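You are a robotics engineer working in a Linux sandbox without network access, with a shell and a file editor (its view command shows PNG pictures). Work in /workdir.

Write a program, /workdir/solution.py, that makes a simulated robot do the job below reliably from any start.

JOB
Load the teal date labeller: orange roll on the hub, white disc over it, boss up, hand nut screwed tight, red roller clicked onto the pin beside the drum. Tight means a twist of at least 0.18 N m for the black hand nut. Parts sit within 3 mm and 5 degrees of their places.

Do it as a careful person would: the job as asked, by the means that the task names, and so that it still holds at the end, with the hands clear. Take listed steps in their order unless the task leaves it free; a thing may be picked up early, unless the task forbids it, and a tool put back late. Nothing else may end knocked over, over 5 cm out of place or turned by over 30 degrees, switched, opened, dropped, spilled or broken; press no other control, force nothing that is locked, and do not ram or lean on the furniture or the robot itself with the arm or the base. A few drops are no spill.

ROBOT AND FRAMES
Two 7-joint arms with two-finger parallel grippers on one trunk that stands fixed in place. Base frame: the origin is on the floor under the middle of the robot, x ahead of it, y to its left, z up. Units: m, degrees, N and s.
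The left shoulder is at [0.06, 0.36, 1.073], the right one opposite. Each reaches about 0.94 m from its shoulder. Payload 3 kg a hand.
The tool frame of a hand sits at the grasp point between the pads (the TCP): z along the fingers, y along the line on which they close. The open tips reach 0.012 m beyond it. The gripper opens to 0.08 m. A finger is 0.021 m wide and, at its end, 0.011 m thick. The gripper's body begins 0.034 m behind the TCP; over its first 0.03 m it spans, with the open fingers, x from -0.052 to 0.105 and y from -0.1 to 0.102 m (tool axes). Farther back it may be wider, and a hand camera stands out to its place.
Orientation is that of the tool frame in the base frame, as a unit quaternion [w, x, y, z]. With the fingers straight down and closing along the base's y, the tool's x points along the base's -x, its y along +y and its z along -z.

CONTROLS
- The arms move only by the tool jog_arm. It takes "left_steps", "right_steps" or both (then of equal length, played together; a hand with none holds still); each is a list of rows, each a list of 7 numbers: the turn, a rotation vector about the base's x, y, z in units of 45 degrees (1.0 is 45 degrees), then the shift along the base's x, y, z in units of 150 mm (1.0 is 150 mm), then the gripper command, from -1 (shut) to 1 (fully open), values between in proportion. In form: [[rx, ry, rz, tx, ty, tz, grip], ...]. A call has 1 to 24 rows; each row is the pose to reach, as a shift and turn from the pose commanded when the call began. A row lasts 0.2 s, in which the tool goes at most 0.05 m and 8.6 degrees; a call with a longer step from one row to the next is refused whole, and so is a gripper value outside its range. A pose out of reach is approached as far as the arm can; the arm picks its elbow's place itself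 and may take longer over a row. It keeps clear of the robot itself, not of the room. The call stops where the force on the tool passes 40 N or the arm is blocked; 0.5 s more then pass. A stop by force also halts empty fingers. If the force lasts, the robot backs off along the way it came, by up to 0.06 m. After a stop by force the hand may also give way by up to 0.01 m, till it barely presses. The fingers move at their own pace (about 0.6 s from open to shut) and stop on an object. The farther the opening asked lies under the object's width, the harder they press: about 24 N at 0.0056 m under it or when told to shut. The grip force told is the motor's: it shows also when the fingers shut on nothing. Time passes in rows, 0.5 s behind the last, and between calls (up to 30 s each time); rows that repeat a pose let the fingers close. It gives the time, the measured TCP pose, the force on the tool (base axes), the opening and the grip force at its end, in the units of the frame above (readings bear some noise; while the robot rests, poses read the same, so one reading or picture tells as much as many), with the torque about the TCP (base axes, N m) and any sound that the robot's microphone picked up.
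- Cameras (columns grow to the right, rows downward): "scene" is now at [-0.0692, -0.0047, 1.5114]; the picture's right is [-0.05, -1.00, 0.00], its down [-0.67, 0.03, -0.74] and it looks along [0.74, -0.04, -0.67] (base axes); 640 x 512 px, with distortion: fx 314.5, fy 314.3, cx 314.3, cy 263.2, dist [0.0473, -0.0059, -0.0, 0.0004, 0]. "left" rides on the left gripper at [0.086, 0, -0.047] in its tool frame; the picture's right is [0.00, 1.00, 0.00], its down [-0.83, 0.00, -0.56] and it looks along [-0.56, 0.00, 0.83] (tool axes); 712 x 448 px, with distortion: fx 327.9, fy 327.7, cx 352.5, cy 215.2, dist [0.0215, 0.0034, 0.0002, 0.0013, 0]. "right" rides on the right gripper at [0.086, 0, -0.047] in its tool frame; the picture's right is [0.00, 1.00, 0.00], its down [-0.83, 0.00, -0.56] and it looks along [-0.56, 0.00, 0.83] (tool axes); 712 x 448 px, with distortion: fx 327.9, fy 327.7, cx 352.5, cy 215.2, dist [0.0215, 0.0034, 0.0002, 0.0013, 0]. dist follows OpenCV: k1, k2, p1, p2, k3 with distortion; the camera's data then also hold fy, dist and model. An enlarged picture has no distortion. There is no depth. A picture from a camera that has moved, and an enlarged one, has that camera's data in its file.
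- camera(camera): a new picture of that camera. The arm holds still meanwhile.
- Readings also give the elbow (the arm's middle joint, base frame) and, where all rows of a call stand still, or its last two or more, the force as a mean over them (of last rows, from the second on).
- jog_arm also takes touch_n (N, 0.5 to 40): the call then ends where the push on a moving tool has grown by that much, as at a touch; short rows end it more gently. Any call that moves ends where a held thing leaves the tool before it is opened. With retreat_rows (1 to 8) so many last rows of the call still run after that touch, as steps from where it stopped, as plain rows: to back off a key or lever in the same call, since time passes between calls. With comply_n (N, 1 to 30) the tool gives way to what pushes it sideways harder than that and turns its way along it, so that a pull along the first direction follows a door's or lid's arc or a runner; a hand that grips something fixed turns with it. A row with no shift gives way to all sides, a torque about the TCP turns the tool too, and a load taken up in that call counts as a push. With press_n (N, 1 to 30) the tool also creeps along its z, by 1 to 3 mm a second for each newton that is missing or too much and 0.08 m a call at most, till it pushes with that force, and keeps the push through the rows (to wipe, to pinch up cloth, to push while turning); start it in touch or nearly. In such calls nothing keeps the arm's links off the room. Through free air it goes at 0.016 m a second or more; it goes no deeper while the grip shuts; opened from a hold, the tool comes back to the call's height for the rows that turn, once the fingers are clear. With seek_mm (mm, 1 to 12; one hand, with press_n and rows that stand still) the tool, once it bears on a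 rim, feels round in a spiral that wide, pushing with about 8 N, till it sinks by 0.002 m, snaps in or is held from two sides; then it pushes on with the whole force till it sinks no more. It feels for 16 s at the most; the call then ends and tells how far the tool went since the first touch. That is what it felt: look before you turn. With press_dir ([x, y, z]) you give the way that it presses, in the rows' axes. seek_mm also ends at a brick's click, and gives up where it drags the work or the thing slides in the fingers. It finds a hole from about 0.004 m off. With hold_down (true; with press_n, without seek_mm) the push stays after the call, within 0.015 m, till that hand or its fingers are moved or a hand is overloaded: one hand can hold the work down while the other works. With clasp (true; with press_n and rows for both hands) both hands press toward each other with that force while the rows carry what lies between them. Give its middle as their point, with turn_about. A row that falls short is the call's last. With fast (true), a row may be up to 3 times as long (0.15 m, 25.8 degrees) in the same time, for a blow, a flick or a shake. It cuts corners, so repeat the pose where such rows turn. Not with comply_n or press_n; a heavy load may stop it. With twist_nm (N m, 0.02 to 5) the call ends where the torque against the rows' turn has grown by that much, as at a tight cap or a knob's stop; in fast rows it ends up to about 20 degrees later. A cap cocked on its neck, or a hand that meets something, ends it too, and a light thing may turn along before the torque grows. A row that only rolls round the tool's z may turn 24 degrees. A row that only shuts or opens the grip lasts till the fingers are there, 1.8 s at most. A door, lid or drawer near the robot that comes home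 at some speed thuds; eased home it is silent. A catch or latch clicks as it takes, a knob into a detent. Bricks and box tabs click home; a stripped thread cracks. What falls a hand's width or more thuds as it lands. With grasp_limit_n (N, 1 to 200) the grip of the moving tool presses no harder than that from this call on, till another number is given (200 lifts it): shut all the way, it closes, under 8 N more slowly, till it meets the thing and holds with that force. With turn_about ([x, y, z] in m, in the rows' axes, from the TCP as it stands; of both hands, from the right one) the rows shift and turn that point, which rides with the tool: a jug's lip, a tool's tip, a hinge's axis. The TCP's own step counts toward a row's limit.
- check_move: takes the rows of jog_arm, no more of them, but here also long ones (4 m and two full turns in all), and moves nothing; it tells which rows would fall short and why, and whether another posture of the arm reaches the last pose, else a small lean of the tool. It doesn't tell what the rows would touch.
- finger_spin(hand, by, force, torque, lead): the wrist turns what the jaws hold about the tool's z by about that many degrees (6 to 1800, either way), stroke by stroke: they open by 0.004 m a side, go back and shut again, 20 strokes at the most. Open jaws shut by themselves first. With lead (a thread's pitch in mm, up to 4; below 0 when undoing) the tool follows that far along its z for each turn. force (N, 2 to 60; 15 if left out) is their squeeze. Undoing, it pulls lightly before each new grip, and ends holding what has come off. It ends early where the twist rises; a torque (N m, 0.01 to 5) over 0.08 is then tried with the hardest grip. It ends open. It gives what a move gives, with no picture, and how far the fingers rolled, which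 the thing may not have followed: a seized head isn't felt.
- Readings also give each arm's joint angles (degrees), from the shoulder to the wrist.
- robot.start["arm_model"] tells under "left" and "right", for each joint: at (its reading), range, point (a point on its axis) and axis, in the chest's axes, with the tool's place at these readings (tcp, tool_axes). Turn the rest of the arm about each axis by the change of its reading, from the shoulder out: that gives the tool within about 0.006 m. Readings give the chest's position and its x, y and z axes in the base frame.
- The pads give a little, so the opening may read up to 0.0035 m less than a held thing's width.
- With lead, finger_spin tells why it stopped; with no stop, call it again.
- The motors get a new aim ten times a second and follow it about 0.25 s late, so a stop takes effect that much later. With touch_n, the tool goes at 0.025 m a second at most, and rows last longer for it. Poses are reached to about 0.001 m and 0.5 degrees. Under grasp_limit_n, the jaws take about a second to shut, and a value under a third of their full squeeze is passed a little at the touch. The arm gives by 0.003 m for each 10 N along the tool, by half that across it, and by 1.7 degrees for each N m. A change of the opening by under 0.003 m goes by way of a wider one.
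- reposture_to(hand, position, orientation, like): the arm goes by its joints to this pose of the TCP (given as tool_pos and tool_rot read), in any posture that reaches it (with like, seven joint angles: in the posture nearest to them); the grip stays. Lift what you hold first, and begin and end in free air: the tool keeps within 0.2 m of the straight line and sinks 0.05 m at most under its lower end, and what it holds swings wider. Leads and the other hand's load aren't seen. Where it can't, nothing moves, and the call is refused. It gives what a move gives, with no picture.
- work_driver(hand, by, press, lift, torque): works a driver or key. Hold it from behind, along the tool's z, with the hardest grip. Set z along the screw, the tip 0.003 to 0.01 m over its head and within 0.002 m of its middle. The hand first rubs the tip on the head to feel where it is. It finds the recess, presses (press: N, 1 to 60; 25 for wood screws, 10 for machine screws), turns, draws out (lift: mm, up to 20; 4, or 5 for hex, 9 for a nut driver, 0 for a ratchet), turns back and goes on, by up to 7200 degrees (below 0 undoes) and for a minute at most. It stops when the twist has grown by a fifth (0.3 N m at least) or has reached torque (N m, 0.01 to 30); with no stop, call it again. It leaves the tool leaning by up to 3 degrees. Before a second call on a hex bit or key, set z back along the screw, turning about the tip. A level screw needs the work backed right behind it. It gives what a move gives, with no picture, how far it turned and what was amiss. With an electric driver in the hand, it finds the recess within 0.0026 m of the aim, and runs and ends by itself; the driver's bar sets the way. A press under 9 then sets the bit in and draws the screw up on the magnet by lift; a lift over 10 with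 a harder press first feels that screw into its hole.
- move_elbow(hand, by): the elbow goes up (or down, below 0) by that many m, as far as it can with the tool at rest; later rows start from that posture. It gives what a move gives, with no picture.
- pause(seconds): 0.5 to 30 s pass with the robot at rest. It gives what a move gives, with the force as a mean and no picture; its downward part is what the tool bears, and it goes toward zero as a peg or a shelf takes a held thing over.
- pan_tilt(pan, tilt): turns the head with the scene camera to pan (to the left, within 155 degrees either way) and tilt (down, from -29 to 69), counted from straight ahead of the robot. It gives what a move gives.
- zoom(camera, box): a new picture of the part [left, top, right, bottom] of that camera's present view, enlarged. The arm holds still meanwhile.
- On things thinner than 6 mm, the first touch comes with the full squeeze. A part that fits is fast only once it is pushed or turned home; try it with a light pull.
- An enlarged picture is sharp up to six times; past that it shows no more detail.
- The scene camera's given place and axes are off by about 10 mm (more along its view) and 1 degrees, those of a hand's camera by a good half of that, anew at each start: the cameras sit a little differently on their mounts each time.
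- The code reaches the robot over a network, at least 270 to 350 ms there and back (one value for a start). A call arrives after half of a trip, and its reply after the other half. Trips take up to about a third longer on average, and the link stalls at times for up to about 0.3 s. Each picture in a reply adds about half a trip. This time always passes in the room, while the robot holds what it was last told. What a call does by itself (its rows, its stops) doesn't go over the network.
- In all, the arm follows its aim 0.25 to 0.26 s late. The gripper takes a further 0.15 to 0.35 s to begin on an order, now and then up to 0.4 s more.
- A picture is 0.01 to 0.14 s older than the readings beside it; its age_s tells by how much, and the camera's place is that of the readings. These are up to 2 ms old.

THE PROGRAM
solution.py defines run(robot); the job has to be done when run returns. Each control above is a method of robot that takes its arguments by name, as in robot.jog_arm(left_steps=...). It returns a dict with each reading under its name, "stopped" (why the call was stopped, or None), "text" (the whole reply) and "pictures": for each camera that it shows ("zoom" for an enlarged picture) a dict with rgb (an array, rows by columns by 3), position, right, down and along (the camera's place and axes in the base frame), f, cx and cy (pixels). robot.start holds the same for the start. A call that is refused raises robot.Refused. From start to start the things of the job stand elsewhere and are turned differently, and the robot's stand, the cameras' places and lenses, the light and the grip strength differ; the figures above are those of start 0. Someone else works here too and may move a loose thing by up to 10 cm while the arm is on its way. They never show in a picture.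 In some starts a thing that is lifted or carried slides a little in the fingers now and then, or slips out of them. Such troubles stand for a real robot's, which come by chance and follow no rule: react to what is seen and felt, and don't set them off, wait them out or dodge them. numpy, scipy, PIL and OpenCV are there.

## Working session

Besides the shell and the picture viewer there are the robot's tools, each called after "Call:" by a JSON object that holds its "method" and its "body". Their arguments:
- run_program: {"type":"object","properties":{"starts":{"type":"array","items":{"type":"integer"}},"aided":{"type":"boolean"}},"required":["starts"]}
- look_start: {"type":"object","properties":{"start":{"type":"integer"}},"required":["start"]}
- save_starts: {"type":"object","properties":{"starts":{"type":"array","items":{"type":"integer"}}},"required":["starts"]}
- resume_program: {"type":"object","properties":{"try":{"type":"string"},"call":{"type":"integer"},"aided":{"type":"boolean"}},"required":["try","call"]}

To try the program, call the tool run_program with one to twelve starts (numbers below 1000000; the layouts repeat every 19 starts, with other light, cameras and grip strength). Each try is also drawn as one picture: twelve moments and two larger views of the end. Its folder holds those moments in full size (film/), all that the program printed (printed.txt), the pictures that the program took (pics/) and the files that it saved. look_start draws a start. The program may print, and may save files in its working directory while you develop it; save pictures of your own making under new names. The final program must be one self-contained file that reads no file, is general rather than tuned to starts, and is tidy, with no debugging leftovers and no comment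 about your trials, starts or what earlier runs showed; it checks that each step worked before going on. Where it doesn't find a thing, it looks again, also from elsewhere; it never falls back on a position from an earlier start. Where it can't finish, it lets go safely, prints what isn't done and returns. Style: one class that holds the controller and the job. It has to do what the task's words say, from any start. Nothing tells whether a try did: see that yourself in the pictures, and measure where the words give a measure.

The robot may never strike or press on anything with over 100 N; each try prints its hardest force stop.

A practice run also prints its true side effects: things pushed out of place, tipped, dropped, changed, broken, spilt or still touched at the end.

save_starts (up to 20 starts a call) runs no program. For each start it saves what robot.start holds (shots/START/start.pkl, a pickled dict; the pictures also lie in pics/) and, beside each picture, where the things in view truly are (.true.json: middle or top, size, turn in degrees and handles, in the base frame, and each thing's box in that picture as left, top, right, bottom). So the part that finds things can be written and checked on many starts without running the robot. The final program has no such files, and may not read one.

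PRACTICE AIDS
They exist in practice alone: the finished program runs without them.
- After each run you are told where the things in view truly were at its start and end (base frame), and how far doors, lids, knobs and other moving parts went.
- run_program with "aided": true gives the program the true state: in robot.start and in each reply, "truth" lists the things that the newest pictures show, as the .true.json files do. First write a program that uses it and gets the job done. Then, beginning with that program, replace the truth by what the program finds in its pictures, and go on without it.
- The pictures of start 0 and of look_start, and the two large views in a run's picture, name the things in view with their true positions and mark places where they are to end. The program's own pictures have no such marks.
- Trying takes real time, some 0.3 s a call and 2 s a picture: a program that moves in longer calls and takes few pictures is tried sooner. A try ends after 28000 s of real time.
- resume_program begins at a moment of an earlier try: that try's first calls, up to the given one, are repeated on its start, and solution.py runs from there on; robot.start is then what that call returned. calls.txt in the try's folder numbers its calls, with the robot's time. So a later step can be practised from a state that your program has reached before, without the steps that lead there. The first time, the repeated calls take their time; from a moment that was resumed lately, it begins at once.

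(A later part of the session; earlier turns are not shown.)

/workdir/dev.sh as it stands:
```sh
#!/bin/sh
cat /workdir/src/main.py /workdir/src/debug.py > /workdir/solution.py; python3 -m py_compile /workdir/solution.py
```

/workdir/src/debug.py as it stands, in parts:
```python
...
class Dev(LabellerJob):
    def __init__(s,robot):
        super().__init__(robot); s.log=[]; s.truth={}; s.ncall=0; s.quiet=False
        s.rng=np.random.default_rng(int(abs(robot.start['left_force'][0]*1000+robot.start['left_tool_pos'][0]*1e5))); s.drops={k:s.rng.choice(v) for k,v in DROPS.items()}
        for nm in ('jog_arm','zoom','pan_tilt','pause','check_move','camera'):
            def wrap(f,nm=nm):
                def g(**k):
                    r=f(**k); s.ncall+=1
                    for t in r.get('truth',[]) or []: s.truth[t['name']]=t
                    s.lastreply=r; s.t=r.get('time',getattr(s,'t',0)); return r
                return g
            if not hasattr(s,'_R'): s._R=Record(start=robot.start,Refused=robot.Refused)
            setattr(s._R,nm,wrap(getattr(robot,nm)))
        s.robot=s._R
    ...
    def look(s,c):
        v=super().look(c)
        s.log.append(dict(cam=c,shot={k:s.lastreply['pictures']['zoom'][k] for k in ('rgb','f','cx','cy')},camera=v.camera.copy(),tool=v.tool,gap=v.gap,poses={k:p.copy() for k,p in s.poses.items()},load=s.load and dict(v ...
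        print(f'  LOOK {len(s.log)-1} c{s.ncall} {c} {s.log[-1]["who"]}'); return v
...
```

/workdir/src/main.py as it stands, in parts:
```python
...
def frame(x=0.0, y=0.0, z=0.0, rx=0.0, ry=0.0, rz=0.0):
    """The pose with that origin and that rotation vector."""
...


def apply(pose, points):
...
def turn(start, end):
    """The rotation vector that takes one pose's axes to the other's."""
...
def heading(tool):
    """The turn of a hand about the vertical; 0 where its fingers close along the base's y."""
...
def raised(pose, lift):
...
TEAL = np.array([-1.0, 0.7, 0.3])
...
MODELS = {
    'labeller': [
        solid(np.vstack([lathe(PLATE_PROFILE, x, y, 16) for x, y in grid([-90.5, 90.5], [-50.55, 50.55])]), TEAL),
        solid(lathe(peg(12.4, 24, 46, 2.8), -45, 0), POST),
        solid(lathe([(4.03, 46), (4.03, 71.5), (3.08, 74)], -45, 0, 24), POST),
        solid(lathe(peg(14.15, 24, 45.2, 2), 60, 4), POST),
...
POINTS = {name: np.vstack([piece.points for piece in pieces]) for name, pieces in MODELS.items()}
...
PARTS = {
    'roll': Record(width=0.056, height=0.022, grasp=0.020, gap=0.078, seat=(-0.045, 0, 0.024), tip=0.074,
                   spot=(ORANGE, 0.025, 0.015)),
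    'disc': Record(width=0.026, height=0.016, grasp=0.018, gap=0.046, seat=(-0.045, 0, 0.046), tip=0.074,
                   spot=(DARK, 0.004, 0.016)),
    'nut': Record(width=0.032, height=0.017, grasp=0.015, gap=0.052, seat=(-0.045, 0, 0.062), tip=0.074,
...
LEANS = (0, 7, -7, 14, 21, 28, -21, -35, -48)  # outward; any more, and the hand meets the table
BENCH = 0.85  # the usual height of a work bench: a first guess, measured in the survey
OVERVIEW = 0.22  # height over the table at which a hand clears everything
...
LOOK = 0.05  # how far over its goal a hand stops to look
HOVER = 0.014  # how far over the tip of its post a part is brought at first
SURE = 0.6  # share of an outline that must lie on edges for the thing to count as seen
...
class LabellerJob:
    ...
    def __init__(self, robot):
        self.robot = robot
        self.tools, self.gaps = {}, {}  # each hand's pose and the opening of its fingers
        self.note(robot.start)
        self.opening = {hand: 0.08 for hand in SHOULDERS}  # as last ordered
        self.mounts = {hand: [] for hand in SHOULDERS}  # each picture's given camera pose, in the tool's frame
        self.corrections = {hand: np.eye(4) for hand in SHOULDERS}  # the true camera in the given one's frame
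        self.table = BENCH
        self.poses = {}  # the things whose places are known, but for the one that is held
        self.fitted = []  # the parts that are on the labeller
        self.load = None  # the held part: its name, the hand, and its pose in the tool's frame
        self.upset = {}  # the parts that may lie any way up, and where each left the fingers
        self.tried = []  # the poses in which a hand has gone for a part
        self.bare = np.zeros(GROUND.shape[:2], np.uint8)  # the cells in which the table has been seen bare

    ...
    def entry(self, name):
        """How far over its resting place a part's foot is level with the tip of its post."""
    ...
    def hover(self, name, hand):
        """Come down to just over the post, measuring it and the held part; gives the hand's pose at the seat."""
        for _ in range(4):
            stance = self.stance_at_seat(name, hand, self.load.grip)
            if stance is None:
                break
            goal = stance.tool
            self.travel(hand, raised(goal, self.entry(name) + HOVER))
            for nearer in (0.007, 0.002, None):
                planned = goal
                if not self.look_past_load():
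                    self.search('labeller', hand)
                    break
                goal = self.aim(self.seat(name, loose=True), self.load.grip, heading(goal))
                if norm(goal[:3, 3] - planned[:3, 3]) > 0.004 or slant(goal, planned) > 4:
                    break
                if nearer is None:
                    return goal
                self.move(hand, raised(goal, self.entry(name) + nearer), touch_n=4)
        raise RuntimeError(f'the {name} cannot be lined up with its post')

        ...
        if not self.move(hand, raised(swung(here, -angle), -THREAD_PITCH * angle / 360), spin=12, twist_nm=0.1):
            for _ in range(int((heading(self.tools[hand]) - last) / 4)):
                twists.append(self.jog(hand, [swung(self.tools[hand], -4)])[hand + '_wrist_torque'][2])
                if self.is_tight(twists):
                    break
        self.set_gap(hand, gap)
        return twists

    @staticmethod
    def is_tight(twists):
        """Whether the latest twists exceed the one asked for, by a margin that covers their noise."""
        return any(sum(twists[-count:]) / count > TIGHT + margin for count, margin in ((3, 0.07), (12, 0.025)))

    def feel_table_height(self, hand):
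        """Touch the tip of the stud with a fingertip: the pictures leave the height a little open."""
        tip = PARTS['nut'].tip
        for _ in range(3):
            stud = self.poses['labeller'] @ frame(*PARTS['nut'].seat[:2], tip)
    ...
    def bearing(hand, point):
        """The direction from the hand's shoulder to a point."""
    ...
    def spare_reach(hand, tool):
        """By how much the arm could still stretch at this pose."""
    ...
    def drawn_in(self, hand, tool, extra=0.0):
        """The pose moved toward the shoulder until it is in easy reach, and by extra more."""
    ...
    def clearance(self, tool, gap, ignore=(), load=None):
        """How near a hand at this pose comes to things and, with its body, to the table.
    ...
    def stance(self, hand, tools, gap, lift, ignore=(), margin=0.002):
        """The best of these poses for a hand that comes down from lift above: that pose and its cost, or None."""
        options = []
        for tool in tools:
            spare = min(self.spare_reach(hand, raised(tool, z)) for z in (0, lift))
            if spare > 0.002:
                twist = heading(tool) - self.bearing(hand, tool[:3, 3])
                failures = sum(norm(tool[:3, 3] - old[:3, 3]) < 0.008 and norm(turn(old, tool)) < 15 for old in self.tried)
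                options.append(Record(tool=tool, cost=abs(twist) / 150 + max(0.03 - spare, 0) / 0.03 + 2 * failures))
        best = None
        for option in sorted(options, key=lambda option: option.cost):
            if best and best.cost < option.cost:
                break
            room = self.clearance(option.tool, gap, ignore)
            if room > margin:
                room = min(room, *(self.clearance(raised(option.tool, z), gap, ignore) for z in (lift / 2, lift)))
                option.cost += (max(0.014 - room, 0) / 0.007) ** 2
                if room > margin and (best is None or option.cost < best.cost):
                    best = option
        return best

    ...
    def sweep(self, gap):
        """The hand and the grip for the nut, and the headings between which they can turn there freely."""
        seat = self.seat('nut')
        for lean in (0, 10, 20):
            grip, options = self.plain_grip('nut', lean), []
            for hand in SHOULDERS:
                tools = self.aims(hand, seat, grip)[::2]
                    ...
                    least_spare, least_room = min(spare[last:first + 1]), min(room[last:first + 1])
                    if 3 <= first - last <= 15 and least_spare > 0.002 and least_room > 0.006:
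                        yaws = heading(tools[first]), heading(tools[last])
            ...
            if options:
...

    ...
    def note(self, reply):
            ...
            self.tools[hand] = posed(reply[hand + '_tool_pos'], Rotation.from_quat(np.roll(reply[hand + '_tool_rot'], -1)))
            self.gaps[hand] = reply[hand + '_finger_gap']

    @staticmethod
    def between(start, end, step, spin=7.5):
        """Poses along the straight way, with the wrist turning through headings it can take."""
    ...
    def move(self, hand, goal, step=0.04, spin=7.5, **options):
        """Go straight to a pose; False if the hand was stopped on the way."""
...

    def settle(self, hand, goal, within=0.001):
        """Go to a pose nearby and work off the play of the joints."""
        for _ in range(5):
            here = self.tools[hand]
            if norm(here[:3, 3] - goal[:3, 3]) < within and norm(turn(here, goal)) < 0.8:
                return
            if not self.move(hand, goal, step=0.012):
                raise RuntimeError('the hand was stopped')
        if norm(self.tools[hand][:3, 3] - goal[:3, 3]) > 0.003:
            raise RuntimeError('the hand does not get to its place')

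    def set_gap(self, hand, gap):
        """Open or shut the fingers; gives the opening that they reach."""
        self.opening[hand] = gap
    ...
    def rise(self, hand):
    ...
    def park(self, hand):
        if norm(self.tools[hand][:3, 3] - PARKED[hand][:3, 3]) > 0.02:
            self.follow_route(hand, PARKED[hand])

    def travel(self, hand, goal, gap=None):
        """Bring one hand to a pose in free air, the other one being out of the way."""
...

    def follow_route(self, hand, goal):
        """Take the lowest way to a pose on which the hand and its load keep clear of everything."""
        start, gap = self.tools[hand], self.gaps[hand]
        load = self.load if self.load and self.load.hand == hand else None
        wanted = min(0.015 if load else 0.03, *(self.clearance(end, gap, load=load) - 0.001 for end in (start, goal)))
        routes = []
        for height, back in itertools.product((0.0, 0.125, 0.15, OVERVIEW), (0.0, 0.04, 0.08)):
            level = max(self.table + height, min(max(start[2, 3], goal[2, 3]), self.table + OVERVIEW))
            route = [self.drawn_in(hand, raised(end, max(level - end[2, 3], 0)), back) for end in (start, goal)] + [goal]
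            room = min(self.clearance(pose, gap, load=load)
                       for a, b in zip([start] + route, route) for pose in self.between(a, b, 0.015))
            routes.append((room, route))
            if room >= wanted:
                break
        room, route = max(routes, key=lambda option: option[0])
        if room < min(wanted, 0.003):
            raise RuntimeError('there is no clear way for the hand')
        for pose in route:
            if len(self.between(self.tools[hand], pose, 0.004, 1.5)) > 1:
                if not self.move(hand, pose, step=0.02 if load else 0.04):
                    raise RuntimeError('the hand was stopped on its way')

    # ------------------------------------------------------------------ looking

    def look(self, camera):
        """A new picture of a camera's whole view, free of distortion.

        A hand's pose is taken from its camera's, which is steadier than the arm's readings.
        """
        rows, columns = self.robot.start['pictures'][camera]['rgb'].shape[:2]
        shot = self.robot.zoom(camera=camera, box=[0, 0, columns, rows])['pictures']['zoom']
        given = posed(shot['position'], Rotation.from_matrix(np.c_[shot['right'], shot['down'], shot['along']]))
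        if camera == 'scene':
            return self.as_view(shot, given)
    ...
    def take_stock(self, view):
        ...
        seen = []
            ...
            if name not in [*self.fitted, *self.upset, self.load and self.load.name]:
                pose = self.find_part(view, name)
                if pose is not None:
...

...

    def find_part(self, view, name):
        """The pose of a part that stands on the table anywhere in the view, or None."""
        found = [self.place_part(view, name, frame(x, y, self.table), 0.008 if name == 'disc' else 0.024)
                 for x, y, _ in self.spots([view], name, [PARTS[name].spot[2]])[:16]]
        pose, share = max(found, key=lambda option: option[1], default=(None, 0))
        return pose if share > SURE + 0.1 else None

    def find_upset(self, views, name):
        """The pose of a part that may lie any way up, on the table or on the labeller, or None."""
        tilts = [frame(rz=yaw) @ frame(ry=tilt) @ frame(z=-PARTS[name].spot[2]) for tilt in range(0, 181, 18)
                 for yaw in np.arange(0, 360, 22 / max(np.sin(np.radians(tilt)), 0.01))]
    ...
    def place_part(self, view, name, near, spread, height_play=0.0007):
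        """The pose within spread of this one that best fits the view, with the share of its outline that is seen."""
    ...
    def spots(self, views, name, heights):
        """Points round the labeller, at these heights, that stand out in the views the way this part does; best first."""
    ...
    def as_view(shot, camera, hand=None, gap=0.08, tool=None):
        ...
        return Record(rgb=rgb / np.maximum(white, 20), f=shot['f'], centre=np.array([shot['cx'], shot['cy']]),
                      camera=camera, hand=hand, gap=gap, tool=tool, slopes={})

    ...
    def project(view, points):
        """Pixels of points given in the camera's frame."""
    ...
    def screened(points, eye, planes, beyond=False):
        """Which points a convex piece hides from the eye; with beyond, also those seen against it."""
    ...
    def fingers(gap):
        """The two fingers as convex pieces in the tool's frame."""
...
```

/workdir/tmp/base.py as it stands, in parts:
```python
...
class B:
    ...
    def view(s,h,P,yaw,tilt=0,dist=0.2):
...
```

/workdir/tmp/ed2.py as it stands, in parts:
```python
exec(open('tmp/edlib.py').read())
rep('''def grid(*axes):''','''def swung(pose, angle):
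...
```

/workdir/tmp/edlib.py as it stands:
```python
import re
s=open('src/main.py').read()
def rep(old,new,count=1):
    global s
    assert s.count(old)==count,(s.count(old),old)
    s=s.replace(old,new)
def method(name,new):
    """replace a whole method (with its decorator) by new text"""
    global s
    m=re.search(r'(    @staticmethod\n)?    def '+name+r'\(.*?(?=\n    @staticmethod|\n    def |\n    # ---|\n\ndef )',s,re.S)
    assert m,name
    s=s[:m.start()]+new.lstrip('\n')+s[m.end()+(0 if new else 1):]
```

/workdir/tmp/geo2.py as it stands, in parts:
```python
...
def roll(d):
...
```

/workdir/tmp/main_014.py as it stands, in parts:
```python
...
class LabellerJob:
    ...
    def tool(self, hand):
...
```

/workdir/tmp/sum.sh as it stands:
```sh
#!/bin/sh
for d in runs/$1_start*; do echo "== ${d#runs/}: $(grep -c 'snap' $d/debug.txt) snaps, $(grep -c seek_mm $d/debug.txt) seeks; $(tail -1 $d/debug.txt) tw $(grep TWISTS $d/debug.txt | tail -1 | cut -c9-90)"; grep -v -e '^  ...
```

```bash
cd /workdir && sed -n '/    def outline/,/    def scale/p' src/main.py && cat > tmp/e1.py <<'EOF'
exec(open('tmp/edlib.py').read())
rep("""        self.tools, self.gaps = {}, {}  # each hand's pose and the opening of its fingers
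""","""        self.tools, self.gaps, self.joints = {}, {}, {}  # each arm's tool pose, finger opening and joint angles
""")
rep("""            self.gaps[hand] = reply[hand + '_finger_gap']
""","""            self.gaps[hand], self.joints[hand] = reply[hand + '_finger_gap'], reply[hand + '_joint angles']
""")
rep("""        self.tried = []  # the poses in which a hand has gone for a part
""","""        self.tried = []  # the poses in which a hand has gone for a part, or that it has failed to reach
""")
rep("""            if spare > 0.002:
                twist = heading(tool) - self.bearing(hand, tool[:3, 3])
                failures = sum(norm(tool[:3, 3] - old[:3, 3]) < 0.008 and norm(turn(old, tool)) < 15 for old in self.tried)
""","""            if spare > LEAST_SPARE:
                twist = heading(tool) - self.bearing(hand, tool[:3, 3])
                failures = sum(norm(tool[:2, 3] - old[:2, 3]) < 0.008 and norm(turn(old, tool)) < 15
                               for old in self.tried)
""")
rep("least_spare > 0.002 and","least_spare > LEAST_SPARE and")
rep("""BENCH = 0.85""","""LEAST_SPARE = 0.003  # reach kept in hand: a fully stretched elbow may tip over to the wrong side
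STRAIGHT_ELBOW = 27  # the elbow's reading at full stretch
BENCH = 0.85""")
method('settle','''
    def settle(self, hand, goal, within=0.001):
        """Go to a pose nearby and work off the play of the joints."""
        for _ in range(5):
            here = self.tools[hand]
            if norm(here[:3, 3] - goal[:3, 3]) < within and norm(turn(here, goal)) < 0.8:
                return
            if not self.move(hand, goal, step=0.012):
                raise RuntimeError('the hand was stopped')
        if norm(self.tools[hand][:3, 3] - goal[:3, 3]) > 0.003 or norm(turn(self.tools[hand], goal)) > 3:
            self.tried.append(goal)
            raise RuntimeError('the hand does not get to its place')
''')
rep("""            self.travel(hand, raised(goal, self.entry(name) + HOVER))
""","""            self.travel(hand, raised(goal, self.entry(name) + HOVER))
            self.settle(hand, raised(goal, self.entry(name) + HOVER), within=0.003)
""")
method('follow_route','''
    def follow_route(self, hand, goal):
        """Take the lowest way to a pose on which the hand and its load keep clear of everything."""
        if self.joints[hand][3] < STRAIGHT_ELBOW:
            self.bend_elbow(hand)
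        start, gap = self.tools[hand], self.gaps[hand]
        load = self.load if self.load and self.load.hand == hand else None
        wanted = min(0.015 if load else 0.03, *(self.clearance(end, gap, load=load) - 0.001 for end in (start, goal)))
        least_spare = min(2 * LEAST_SPARE, *(self.spare_reach(hand, end) - 0.001 for end in (start, goal)))
        best_room, best = -np.inf, []
        for height, back in itertools.product((0.0, 0.125, 0.15, OVERVIEW), (0.0, 0.04, 0.08)):
            level = max(self.table + height, min(max(start[2, 3], goal[2, 3]), self.table + OVERVIEW))
            route = [self.drawn_in(hand, raised(end, max(level - end[2, 3], 0)), back) for end in (start, goal)]
            way = [pose for a, b in zip([start] + route, route + [goal]) for pose in self.between(a, b, 0.015)]
            if best_room < wanted and min(self.spare_reach(hand, pose) for pose in way) > least_spare:
                room = min(self.clearance(pose, gap, load=load) for pose in way)
                if room > best_room:
                    best_room, best = room, route + [goal]
        if best_room < min(wanted, 0.003):
            raise RuntimeError('there is no clear way for the hand')
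        for pose in best:
            if len(self.between(self.tools[hand], pose, 0.004, 1.5)) > 1:
                if not self.move(hand, pose, step=0.02 if load else 0.04):
                    raise RuntimeError('the hand was stopped on its way')

    def bend_elbow(self, hand):
        """Bring an elbow that has tipped past straight back to the side on which it can bend."""
        self.rise(hand)
        goal = self.drawn_in(hand, raised(self.tools[hand], LOOK), 0.03)
        self.note(self.robot.reposture_to(
            hand=hand, position=goal[:3, 3].tolist(), like=[*self.joints[hand][:3], 60, *self.joints[hand][4:]],
            orientation=np.roll(Rotation.from_matrix(goal[:3, :3]).as_quat(), 1).tolist()))
''')
method('find_part','''
    def find_part(self, view, name):
        """The pose of a part that stands on the table anywhere in the view and is mostly in sight, or None."""
        best, best_share = None, SURE + (0.1 if name == 'disc' else 0.22)
        for x, y, _ in self.spots([view], name, [PARTS[name].spot[2]])[:16]:
            pose, share = self.place_part(view, name, frame(x, y, self.table), 0.008 if name == 'disc' else 0.024)
            if share > best_share and self.hidden(view, name, apply(pose, POINTS[name])).mean() < 0.4:
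                best, best_share = pose, share
        return best
''')
method('outline','''
    def hidden(self, view, name, points):
        """Which of a thing's points lie outside the picture, or behind the fingers or another thing."""
        pixels = self.project(view, apply(inv(view.camera), points))
        hidden = ((pixels < 5) | (pixels > np.array(view.rgb.shape[1::-1]) - 6)).any(1)
        screens = [(pose, MODELS[other]) for other, pose in self.poses.items() if other != name]
        if view.hand:
            screens.append((view.tool, view.fingers))
        if self.load and self.load.hand == view.hand and self.load.name != name:
            screens.append((view.tool @ self.load.grip, MODELS[self.load.name]))
        for pose, pieces in screens:
            local, eye = apply(inv(pose), points), apply(inv(pose), view.camera[:3, 3])
            for piece in pieces:
                if piece.planes is not None:
                    hidden |= self.screened(local, eye, piece.planes)
        return hidden

    def outline(self, view, name, pose):
        """The visible edge points of a thing (in its own frame), their outward normals and contrasts."""
        to_camera = inv(view.camera) @ pose
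        eye = inv(to_camera)[:3, 3]
        edges = []
        for piece in MODELS[name]:
            if piece.contrast is None or piece.facing * (eye[2] - piece.points[0, 2]) < 0:
                continue
            seen = apply(to_camera, piece.points)
            flat = self.project(view, Rotation.align_vectors([0, 0, 1], seen.mean(0))[0].apply(seen))
            loop = cv2.convexHull(flat.astype(np.float32), returnPoints=False)[:, 0]
            loop = np.r_[loop, loop[0]]
            along = np.r_[0, np.cumsum(norm(np.diff(flat[loop], axis=0), axis=1))]
            count = int(np.clip(along[-1] / 3, 8 if piece.facing else 24, 800))
            marks = np.linspace(0, along[-1], count, endpoint=False)
            points, ahead, behind = (
                np.stack([np.interp(marks + shift, along, values, period=along[-1]) for values in piece.points[loop].T], 1)
                for shift in (0, 1, -1))
            tangent = self.project(view, apply(to_camera, ahead)) - self.project(view, apply(to_camera, behind))
            normals = tangent[:, ::-1] * [1, -1] / np.maximum(norm(tangent, axis=1, keepdims=True), 1e-9)
            keep = np.ones(count, bool)
            if piece.contrast is TEAL:  # seen edge-on, the plate's sides mirror the table
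                sight = np.cross(points - eye, ahead - behind)
                keep = (points[:, 2] > 0.015) | (abs(sight[:, 2]) > 0.3 * norm(sight, axis=1))
            plain = name in ('nut', 'roller') and not piece.facing  # of one colour: no edge shows against the rest
            for other in MODELS[name]:
                if other is not piece and other.planes is not None:
                    keep &= ~self.screened(points, eye, other.planes, beyond=plain)
            edges.append(np.c_[points, normals, np.tile(piece.contrast, (count, 1))][keep])
        edges = np.vstack(edges)
        edges = edges[~self.hidden(view, name, apply(pose, edges[:, :3]))]
        return edges[:, :3], edges[:, 3:5], edges[:, 5:]
''')
rep("""    @staticmethod
    def as_view(shot, camera, hand=None, gap=0.08, tool=None):""","""    @classmethod
    def as_view(cls, shot, camera, hand=None, gap=0.08, tool=None):""")
rep("camera=camera, hand=hand, gap=gap, tool=tool, slopes={})","camera=camera, hand=hand, fingers=cls.fingers(gap), tool=tool, slopes={})")
open('src/main.py','w').write(s)
EOF
python3 tmp/e1.py; sed -i "s/gap=v.gap,/gap=s.gaps.get(c,0.08),/; s/'check_move','camera')/'check_move','camera','reposture_to')/" src/debug.py; sed -i 's/(    @staticmethod\\n)?/(    @(?:static|class)method\\n)?/; s/(?=\\n    @staticmethod|/(?=\\n    @(?:static|class)method|/' tmp/edlib.py; cat tmp/edlib.py | grep re.search; time python3 tmp/h3.py nut | tail -1;  python3 tmp/h5.py roll nut
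```

```text
    def outline(self, view, name, pose):
        """The visible edge points of a thing (in its own frame), their outward normals and contrasts."""
        to_camera = inv(view.camera) @ pose
        eye = inv(to_camera)[:3, 3]
        screens = [(inv(place) @ pose, piece) for other, place in self.poses.items() if other != name
                   for piece in MODELS[other]]
        if view.hand:
            screens += [(inv(view.tool) @ pose, piece) for piece in self.fingers(view.gap)]
        if self.load and self.load.hand == view.hand and self.load.name != name:
            screens += [(inv(view.tool @ self.load.grip) @ pose, piece) for piece in MODELS[self.load.name]]
        edges = []
        for piece in MODELS[name]:
            if piece.contrast is None or piece.facing * (eye[2] - piece.points[0, 2]) < 0:
                continue
            seen = apply(to_camera, piece.points)
            seen = Rotation.align_vectors([0, 0, 1], seen.mean(0))[0].apply(seen)
            flat = self.project(view, seen)
            loop = cv2.convexHull(flat.astype(np.float32), returnPoints=False)[:, 0]
            loop = np.r_[loop, loop[0]]
            along = np.r_[0, np.cumsum(norm(np.diff(flat[loop], axis=0), axis=1))]
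            count = int(np.clip(along[-1] / 3, 8 if piece.facing else 24, 800))
            marks = np.linspace(0, along[-1], count, endpoint=False)
            points, ahead, behind = (np.stack([np.interp(marks + shift, along, piece.points[loop, k], period=along[-1])
                                               for k in range(3)], 1) for shift in (0, 1, -1))
            tangent = self.project(view, apply(to_camera, ahead)) - self.project(view, apply(to_camera, behind))
            normals = tangent[:, ::-1] * [1, -1] / np.maximum(norm(tangent, axis=1, keepdims=True), 1e-9)
            pixels = self.project(view, apply(to_camera, points))
            keep = ((pixels > 5) & (pixels < np.array(view.rgb.shape[1::-1]) - 6)).all(1)
            if piece.contrast is TEAL:  # seen edge-on, the plate's sides mirror the table
                sight = np.cross(points - eye, ahead - behind)
                keep &= (points[:, 2] > 0.015) | (abs(sight[:, 2]) > 0.3 * norm(sight, axis=1))
            for other in MODELS[name]:
                if other is not piece and other.planes is not None:
                    plain = name in ('nut', 'roller') and not piece.facing  # one colour: no edge shows against the rest
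                    keep[keep] = ~self.screened(points[keep], eye, other.planes, beyond=plain)
            for into, other in screens:
                if other.planes is not None:
                    keep[keep] = ~self.screened(apply(into, points[keep]), apply(into, eye), other.planes)
            edges.append(np.c_[points, normals, np.tile(piece.contrast, (len(points), 1))][keep])
        edges = np.vstack(edges)
        return edges[:, :3], edges[:, 3:5], edges[:, 5:]

    @staticmethod
    def scale(view, pose):
    m=re.search(r'(    @(?:static|class)method\n)?    def '+name+r'\(.*?(?=\n    @(?:static|class)method|\n    def |\n    # ---|\n\ndef )',s,re.S)
155 mean [ 0.29  0.03 -1.16  0.28  0.94] sd [1.15 0.84 0.68 0.84 0.08] share pct [0.8216 0.88   0.94  ]
roll 146 mean [ 0.28  0.15 -0.23  0.96] sd [0.97 0.89 0.32 0.02] share pct [0.9149 0.9378 0.9636]
nut 017_start3:29 pick 0.97 [-3.2 -0.4 -0.5] h 16
nut 017_start3:42 pick 0.96 [-3.3  0.1 -0.5] h 16
nut 017_start3:57 pick 0.95 [-3.1 -0.5 -0.5] h 16
nut 203 mean [-0.59  0.1   0.2   0.95] sd [1.04 0.86 0.4  0.05] share pct [0.8571 0.8855 0.9645]
real	0m4.024s
user	0m4.006s
sys	0m0.200s
```

```bash
cd /workdir && sed -i "s/^DROPS=.*/DROPS={'nut':['way','way','tip','flip'],'roller':['way','tip']}/" src/debug.py && ./dev.sh; python3 tmp/pl.py 0 4 2>&1 | tail -8
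```

```text
1 1 None ['roller:r L21 x10 c5.2'] 7.8s
3 3 None ['roller:l L14 x5 c3.3'] 4.0s
```

Call:
{"method": "run_program", "body": {"starts": [0,1,2,3,4,7,8,9], "aided": true}}

```text
start 0: the program ran to its end; ended at 1175 s after 537 calls; force stops 0; side effects: none; picture: runs/024_start0/film.png
truly, at the start (base frame, m): date labeller middle [0.634, -0.038, 0.887], turned 14.0 degrees; orange label roll middle [0.583, 0.153, 0.861], turned 45.0 degrees; white guide disc middle [0.704, 0.151, 0.858], turned -52.0 degrees; black hand nut middle [0.658, -0.21, 0.858], turned 68.0 degrees; red ink roller middle [0.721, -0.152, 0.87], turned -10.0 degrees; bench scale tare button middle [0.789, 0.275, 0.869], slid to -0.0 (shut 0.0, open 0.002)
truly, at the end (base frame, m): date labeller middle [0.634, -0.038, 0.887], turned 14.0 degrees; orange label roll middle [0.591, -0.049, 0.885], turned 27.0 degrees; white guide disc middle [0.59, -0.048, 0.904], turned -73.0 degrees; black hand nut middle [0.591, -0.049, 0.921], turned -2.0 degrees; red ink roller middle [0.664, -0.008, 0.894], turned -72.0 degrees
truly, parts that move: bench scale tare button slides from 0 (shut) to 2 (open) mm: -0 at the start, -0 to -0 on the way, -0 at the end; ink pad lid turns from 0 (shut) to 175 (open) degrees: -0 at the start, -0 to -0 on the way, -0 at the end; scale power switch turns from -9 (shut) to 9 (open) degrees: -9 at the start, -9 to -9 on the way, -9 at the end; print key slides from 0 (shut) to 3 (open) mm: -0 at the start, -0 to -0 on the way, -0 at the end; printer lid latch slides from 0 (shut) to 7 (open) mm: -0 at the start, -0 to -0 on the way, -0 at the end; printer power switch turns from -9 (shut) to 9 (open) degrees: -9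 at the start, -9 to -9 on the way, -9 at the end
The labeller is loaded.

start 1: the program did not end by itself; ended at 321 s after 142 calls; force stops 0; side effects: none; picture: runs/024_start1/film.png
truly, at the start (base frame, m): date labeller middle [0.605, -0.1, 0.887], turned -93.0 degrees; orange label roll middle [0.532, 0.089, 0.861], turned 68.0 degrees; white guide disc middle [0.662, 0.08, 0.858], turned -30.0 degrees; black hand nut middle [0.543, -0.262, 0.858], turned -119.0 degrees; red ink roller middle [0.74, -0.176, 0.87], turned -135.0 degrees; bench scale tare button middle [0.739, 0.175, 0.869], slid to -0.0 (shut 0.0, open 0.002); scale power switch middle [0.739, 0.288, 0.872], turned to -9.0 degrees (shut -9.0, open 9.0); goods-in card middle [0.805, 0.045, 0.85], turned -87.0 degrees; bench scale middle [0.825, 0.23, 0.859], turned -90.0 degrees
truly, at the end (base frame, m): date labeller middle [0.605, -0.1, 0.887], turned -93.0 degrees; orange label roll middle [0.607, -0.055, 0.885], turned 75.0 degrees; white guide disc middle [0.606, -0.055, 0.904], turned -43.0 degrees; black hand nut middle [0.59, -0.106, 0.882], turned -106.0 degrees; red ink roller middle [0.74, -0.176, 0.87], turned -135.0 degrees; picking crate middle [0.975, -0.195, 0.935], turned 0.0 degrees; goods-in card middle [0.805, 0.045, 0.85], turned -87.0 degrees; ink pad lid middle [0.963, 0.045, 0.866], turned to -0.0 degrees (shut 0.0, open 175.0); red ink pad middle [0.966, 0.045, 0.857], turned -90.0 degrees; bench scale tare button middle [0.739, 0.175, 0.869], slid to -0.0 (shut 0.0, open 0.002)
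truly, parts that move: bench scale tare button slides from 0 (shut) to 2 (open) mm: -0 at the start, -0 to -0 on the way, -0 at the end; scale power switch turns from -9 (shut) to 9 (open) degrees: -9 at the start, -9 to -9 on the way, -9 at the end; ink pad lid turns from 0 (shut) to 175 (open) degrees: -0 at the start, -0 to -0 on the way, -0 at the end; print key slides from 0 (shut) to 3 (open) mm: -0 at the start, -0 to -0 on the way, -0 at the end; printer lid latch slides from 0 (shut) to 7 (open) mm: -0 at the start, -0 to -0 on the way, -0 at the end; printer power switch turns from -9 (shut) to 9 (open) degrees: -9 at the start, -9 to -9 on the way, -9 at the end

start 2: the program ran to its end; ended at 850 s after 377 calls; force stops 0; side effects: none; picture: runs/024_start2/film.png
truly, at the start (base frame, m): date labeller middle [0.623, 0.033, 0.887], turned -101.0 degrees; orange label roll middle [0.583, 0.244, 0.861], turned -98.0 degrees; white guide disc middle [0.712, 0.24, 0.858], turned 68.0 degrees; black hand nut middle [0.606, -0.128, 0.858], turned 84.0 degrees; red ink roller middle [0.717, -0.117, 0.87], turned 125.0 degrees; bench scale tare button middle [0.789, 0.325, 0.869], slid to -0.0 (shut 0.0, open 0.002)
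truly, at the end (base frame, m): date labeller middle [0.622, 0.034, 0.887], turned -101.0 degrees; orange label roll middle [0.631, 0.077, 0.885], turned -112.0 degrees; white guide disc middle [0.631, 0.078, 0.904], turned 53.0 degrees; black hand nut middle [0.631, 0.078, 0.921], turned -60.0 degrees; red ink roller middle [0.559, 0.122, 0.86], turned 143.0 degrees
truly, parts that move: bench scale tare button slides from 0 (shut) to 2 (open) mm: -0 at the start, -0 to -0 on the way, -0 at the end; scale power switch turns from -9 (shut) to 9 (open) degrees: -9 at the start, -9 to -9 on the way, -9 at the end; ink pad lid turns from 0 (shut) to 175 (open) degrees: -0 at the start, -0 to -0 on the way, -0 at the end; print key slides from 0 (shut) to 3 (open) mm: -0 at the start, -0 to -0 on the way, -0 at the end; printer lid latch slides from 0 (shut) to 7 (open) mm: -0 at the start, -0 to -0 on the way, -0 at the end; printer power switch turns from -9 (shut) to 9 (open) degrees: -9 at the start, -9 to -9 on the way, -9 at the end
Not done: click the roller onto its pin

start 3: the program did not end by itself; ended at 273 s after 135 calls; force stops 0; side effects: none; picture: runs/024_start3/film.png
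truly, at the start (base frame, m): date labeller middle [0.693, -0.006, 0.887], turned -87.0 degrees; orange label roll middle [0.703, 0.231, 0.861], turned -132.0 degrees; white guide disc middle [0.802, 0.165, 0.858], turned 104.0 degrees; black hand nut middle [0.591, -0.04, 0.858], turned 154.0 degrees; red ink roller middle [0.827, 0.047, 0.87], turned -63.0 degrees; bench scale tare button middle [0.839, 0.325, 0.869], slid to -0.0 (shut 0.0, open 0.002); scale power switch middle [0.839, 0.438, 0.872], turned to -9.0 degrees (shut -9.0, open 9.0); goods-in card middle [0.891, 0.212, 0.85], turned -84.0 degrees
truly, at the end (base frame, m): date labeller middle [0.693, -0.006, 0.887], turned -87.0 degrees; orange label roll middle [0.692, 0.038, 0.885], turned -148.0 degrees; white guide disc middle [0.692, 0.039, 0.904], turned 92.0 degrees; black hand nut middle [0.653, 0.008, 0.882], turned 166.0 degrees; red ink roller middle [0.827, 0.047, 0.87], turned -63.0 degrees
truly, parts that move: bench scale tare button slides from 0 (shut) to 2 (open) mm: -0 at the start, -0 to -0 on the way, -0 at the end; scale power switch turns from -9 (shut) to 9 (open) degrees: -9 at the start, -9 to -9 on the way, -9 at the end; ink pad lid turns from 0 (shut) to 175 (open) degrees: -0 at the start, -0 to -0 on the way, -0 at the end; print key slides from 0 (shut) to 3 (open) mm: -0 at the start, -0 to -0 on the way, -0 at the end; printer lid latch slides from 0 (shut) to 7 (open) mm: -0 at the start, -0 to -0 on the way, -0 at the end

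start 4: the program ran to its end; ended at 712 s after 369 calls; force stops 0; side effects: none; picture: runs/024_start4/film.png
truly, at the start (base frame, m): date labeller middle [0.635, -0.027, 0.887], turned -89.0 degrees; orange label roll middle [0.547, 0.123, 0.861], turned 72.0 degrees; white guide disc middle [0.649, 0.178, 0.858], turned -104.0 degrees; black hand nut middle [0.54, -0.078, 0.858], turned 167.0 degrees; red ink roller middle [0.615, -0.166, 0.87], turned -17.0 degrees; bench scale tare button middle [0.789, 0.275, 0.869], slid to -0.0 (shut 0.0, open 0.002); scale power switch middle [0.789, 0.388, 0.872], turned to -9.0 degrees (shut -9.0, open 9.0); bench scale middle [0.875, 0.33, 0.859], turned -90.0 degrees
truly, at the end (base frame, m): date labeller middle [0.681, -0.05, 0.887], turned -88.0 degrees; orange label roll middle [0.68, -0.005, 0.885], turned 69.0 degrees; white guide disc middle [0.679, -0.005, 0.904], turned -115.0 degrees; black hand nut middle [0.679, -0.005, 0.921], turned 155.0 degrees; red ink roller middle [0.59, 0.077, 0.86], turned -54.0 degrees
truly, parts that move: bench scale tare button slides from 0 (shut) to 2 (open) mm: -0 at the start, -0 to -0 on the way, -0 at the end; scale power switch turns from -9 (shut) to 9 (open) degrees: -9 at the start, -9 to -9 on the way, -9 at the end; ink pad lid turns from 0 (shut) to 175 (open) degrees: -0 at the start, -0 to -0 on the way, -0 at the end; print key slides from 0 (shut) to 3 (open) mm: -0 at the start, -0 to -0 on the way, -0 at the end
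Not done: click the roller onto its pin

start 7: the program ran to its end; ended at 719 s after 344 calls; force stops 0; side effects: none; picture: runs/024_start7/film.png
truly, at the start (base frame, m): date labeller middle [0.641, 0.039, 0.887], turned 103.0 degrees; orange label roll middle [0.611, 0.33, 0.861], turned 52.0 degrees; white guide disc middle [0.744, 0.229, 0.858], turned -142.0 degrees; black hand nut middle [0.582, -0.111, 0.858], turned -107.0 degrees; red ink roller middle [0.508, -0.01, 0.87], turned 147.0 degrees; bench scale tare button middle [0.739, 0.375, 0.869], slid to -0.0 (shut 0.0, open 0.002); scale power switch middle [0.739, 0.488, 0.872], turned to -9.0 degrees (shut -9.0, open 9.0); goods-in card middle [0.832, 0.268, 0.85], turned -87.0 degrees; bench scale middle [0.825, 0.43, 0.859], turned -90.0 degrees
truly, at the end (base frame, m): date labeller middle [0.641, 0.038, 0.887], turned 103.0 degrees; orange label roll middle [0.651, -0.006, 0.885], turned 24.0 degrees; white guide disc middle [0.651, -0.005, 0.904], turned -170.0 degrees; black hand nut middle [0.651, -0.006, 0.921], turned -83.0 degrees; red ink roller middle [0.598, 0.02, 0.884], turned -153.0 degrees
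truly, parts that move: bench scale tare button slides from 0 (shut) to 2 (open) mm: -0 at the start, -0 to -0 on the way, -0 at the end; scale power switch turns from -9 (shut) to 9 (open) degrees: -9 at the start, -9 to -9 on the way, -9 at the end; ink pad lid turns from 0 (shut) to 175 (open) degrees: -0 at the start, -0 to -0 on the way, -0 at the end; print key slides from 0 (shut) to 3 (open) mm: -0 at the start, -0 to -0 on the way, -0 at the end; printer lid latch slides from 0 (shut) to 7 (open) mm: -0 at the start, -0 to -0 on the way, -0 at the end; printer power switch turns from -9 (shut) to 9 (open) degrees: -9 at the start, -9 to -9 on the way, -9 at the end
Not done: click the roller onto its pin

start 8: the program ran to its end; ended at 1033 s after 523 calls; force stops 0; side effects: none; picture: runs/024_start8/film.png
truly, at the start (base frame, m): date labeller middle [0.669, -0.025, 0.887], turned -96.0 degrees; orange label roll middle [0.686, 0.144, 0.861], turned -50.0 degrees; white guide disc middle [0.788, 0.051, 0.858], turned -85.0 degrees; black hand nut middle [0.645, -0.169, 0.858], turned 6.0 degrees; red ink roller middle [0.779, -0.047, 0.87], turned -13.0 degrees
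truly, at the end (base frame, m): date labeller middle [0.67, -0.025, 0.887], turned -96.0 degrees; orange label roll middle [0.675, 0.02, 0.885], turned -63.0 degrees; white guide disc middle [0.675, 0.021, 0.904], turned -97.0 degrees; black hand nut middle [0.675, 0.02, 0.921], turned -126.0 degrees; red ink roller middle [0.688, -0.063, 0.894], turned 125.0 degrees
truly, parts that move: bench scale tare button slides from 0 (shut) to 2 (open) mm: -0 at the start, -0 to -0 on the way, -0 at the end; ink pad lid turns from 0 (shut) to 175 (open) degrees: -0 at the start, -0 to -0 on the way, -0 at the end; scale power switch turns from -9 (shut) to 9 (open) degrees: -9 at the start, -9 to -9 on the way, -9 at the end; print key slides from 0 (shut) to 3 (open) mm: -0 at the start, -0 to -0 on the way, -0 at the end
The labeller is loaded.

start 9: the program ran to its end; ended at 704 s after 355 calls; force stops 0; side effects: none; picture: runs/024_start9/film.png
truly, at the start (base frame, m): date labeller middle [0.66, 0.038, 0.887], turned -165.0 degrees; orange label roll middle [0.637, 0.2, 0.861], turned -48.0 degrees; white guide disc middle [0.739, 0.233, 0.858], turned -142.0 degrees; black hand nut middle [0.571, -0.113, 0.858], turned 84.0 degrees; red ink roller middle [0.797, -0.033, 0.87], turned 33.0 degrees
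truly, at the end (base frame, m): date labeller middle [0.66, 0.038, 0.887], turned -165.0 degrees; orange label roll middle [0.704, 0.049, 0.885], turned -58.0 degrees; white guide disc middle [0.704, 0.05, 0.904], turned -156.0 degrees; black hand nut middle [0.703, 0.05, 0.921], turned -117.0 degrees; red ink roller middle [0.631, 0.008, 0.894], turned 49.0 degrees
truly, parts that move: bench scale tare button slides from 0 (shut) to 2 (open) mm: -0 at the start, -0 to -0 on the way, -0 at the end; ink pad lid turns from 0 (shut) to 175 (open) degrees: -0 at the start, -0 to -0 on the way, -0 at the end; scale power switch turns from -9 (shut) to 9 (open) degrees: -9 at the start, -9 to -9 on the way, -9 at the end; print key slides from 0 (shut) to 3 (open) mm: -0 at the start, -0 to -0 on the way, -0 at the end
The labeller is loaded.
```

```bash
cd /workdir; ls runs/024_start1 runs/024_start3; cat runs/024_start1/printed.txt | tail; tail -8 runs/024_start1/debug.txt | cut -c1-200; tail -5 runs/024_start3/debug.txt | cut -c1-200; tail -3 runs/024_start1/calls.txt; dmesg 2>/dev/null | tail -5; tmp/sum.sh 024
```

```text
runs/024_start1:
calls.txt
debug.txt
film
film.png
pics
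printed.txt
solution.py

runs/024_start3:
calls.txt
debug.txt
film
film.png
pics
printed.txt
solution.py
  find nut None truth [0.59, -0.106, 0.882] yaw -106.0 tilt 0 [0.874, 0.891]
  find nut None truth [0.59, -0.106, 0.882] yaw -106.0 tilt 0 [0.874, 0.891]
  find nut None truth [0.59, -0.106, 0.882] yaw -106.0 tilt 0 [0.874, 0.891]
  UPSET nut None mid False truth [0.59, -0.106, 0.882] yaw -106.0 tilt 0 [0.874, 0.891] 6.9s
   c141 t320.3 r n19  at [ 707.9 -218.9 1070.6] yaw 92 err [0.  0.6 0. ] 0.4 F[-0.4, -0.4, -0.9] T[-0.01, -0.01, 0.04] gap 0.0798 0.1  
  LOOK 42 c142 right look_from_above
  fit labeller [follow_labeller] [603.6 -99.8 850.6] yaw -92.5 slant 0.0 share 0.92 moved [-0.3  0.3  0. ] truth [0.605, -0.1, 0.887] yaw -93.0 tilt 0 [0.85, 0.924]
  find roller [ 739.5 -176.3  850.5] yaw -0.0 slant 0.0 truth [0.74, -0.176, 0.87] yaw -135.0 tilt 0 [0.85, 0.89]
  UPSET nut None mid False truth [0.653, 0.008, 0.882] yaw 166.0 tilt 0 [0.874, 0.891] 8.0s
   c134 t272.1 r n9  at [ 615.7 -244.9 1071. ] yaw 48 err [ 0.6 -0.4  0.5] 0.3 F[-0.6, 0.5, 0.6] T[0.01, 0.02, -0.02] gap 0.0795 0.1  
  LOOK 39 c135 right look_from_above
  fit labeller [follow_labeller] [694.9  -4.8 850.5] yaw -87.3 slant 0.0 share 0.78 moved [-0.4  1.   0. ] truth [0.693, -0.006, 0.887] yaw -87.0 tilt 0 [0.85, 0.924]
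  find roller [829.8  48.2 850.5] yaw -0.0 slant 0.0 truth [0.827, 0.047, 0.87] yaw -63.0 tilt 0 [0.85, 0.89]
140 308.7 s zoom
141 320.3 s jog_arm
142 320.7 s zoom
== 024_start0: 1 snaps, 1 seeks; real 1554 cpu 218 calls 537 sim 1175.3 tw  [0.16, 0.09, 0.22, 0.39, 0.25]
      1 DROP nut way [604.8 -74.7 954.4] yaw 30.5 slant 179.7
      1 dropped on purpose.
      3 the nut is no longer where it was.
      1 the nut cannot be made out between the fingers.
      1 the nut is no longer where it was.
      1 DROP roller tip [632.3 144.9 930. ] yaw 5.0 slant 124.9
      1 dropped on purpose.
      2 the roller cannot be made out between the fingers.
== 024_start1: 0 snaps, 0 seeks;   find roller [ 739.5 -176.3  850.5] yaw -0.0 slant 0.0 truth [0.74, -0.176, 0.87] yaw -135.0 tilt 0 [0.85, 0.89] tw 
      1 the roll is no longer where it was.
      1 DROP nut way [ 590.9 -105.7  953.5] yaw 29.2 slant 179.7
      1 dropped on purpose.
== 024_start2: 0 snaps, 0 seeks; real 1158 cpu 168 calls 377 sim 849.4 tw  [0.2, 0.1, 0.09, 0.25, 0.47]
      1 DROP nut way [628.7  36.2 951.8] yaw -26.3 slant 179.7
      1 dropped on purpose.
      1 the nut is no longer where it was.
      1 DROP roller tip [620.7 202.6 930.6] yaw 51.6 slant 125.3
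      1 dropped on purpose.
      9 no hand can get at the roller.
      1 Not done: click the roller onto its pin
== 024_start3: 0 snaps, 1 seeks;   find roller [829.8  48.2 850.5] yaw -0.0 slant 0.0 truth [0.827, 0.047, 0.87] yaw -63.0 tilt 0 [0.85, 0.89] tw 
      1 DROP nut way [654.6   9.8 952.6] yaw 32.2 slant 179.6
      1 dropped on purpose.
== 024_start4: 0 snaps, 0 seeks; real 970 cpu 94 calls 369 sim 711.4 tw  [0.12, 0.22, 0.28, 0.21, 0.32]
      1 The roll has not gone home; lifting it again.
      1 DROP nut way [657.2 -15.  953.4] yaw -30.6 slant 179.7
      1 dropped on purpose.
      1 DROP roller tip [674.8 140.3 929.3] yaw 35.4 slant 124.8
      1 dropped on purpose.
      1 the roller does not come up.
      8 no hand can get at the roller.
      1 Not done: click the roller onto its pin
== 024_start7: 0 snaps, 0 seeks; real 1023 cpu 112 calls 344 sim 719.1 tw  [0.11, 0.21, 0.2, 0.35]
      1 the disc slipped out of the fingers.
      1 the disc is no longer where it was.
      1 the nut slipped out of the fingers.
      1 DROP roller way [584.2  46.  948.3] yaw 42.8 slant 179.9
      1 dropped on purpose.
      9 no hand can get at the roller.
      1 Not done: click the roller onto its pin
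  LOAD roll change [-0.8 -0.8  5.7] [-0.3 -0.4 -0. ] now [-0.7 -0.8 25.5]
== 024_start8: 1 snaps, 0 seeks; real 1379 cpu 134 calls 523 sim 1033.2 tw  [0.09, 0.07, 0.25, 0.13, 0.4]
      1 the roll is no longer where it was.
      1 DROP nut way [661.8 -63.8 953.5] yaw 31.9 slant 179.6
      1 dropped on purpose.
      1 the fingers met something beside the nut.
      1 DROP roller tip [660.5 156.4 929.8] yaw -0.8 slant 125.0
      1 dropped on purpose.
      5 the fingers met something beside the roller.
  LOAD roll change [1. 1. 6.] [-0.3 -0.1  0. ] now [ 0.8  1.  25.8]
== 024_start9: 1 snaps, 0 seeks; real 946 cpu 66 calls 355 sim 704.3 tw  [0.09, 0.19, 0.22, 0.18, 0.2, 0.39]
      1 DROP nut way [688.   28.3 953.7] yaw -26.1 slant 179.6
      1 dropped on purpose.
      1 the fingers met something beside the nut.
      1 DROP roller way [669.1  -2.1 949.5] yaw 32.3 slant 173.6
      1 dropped on purpose.
```

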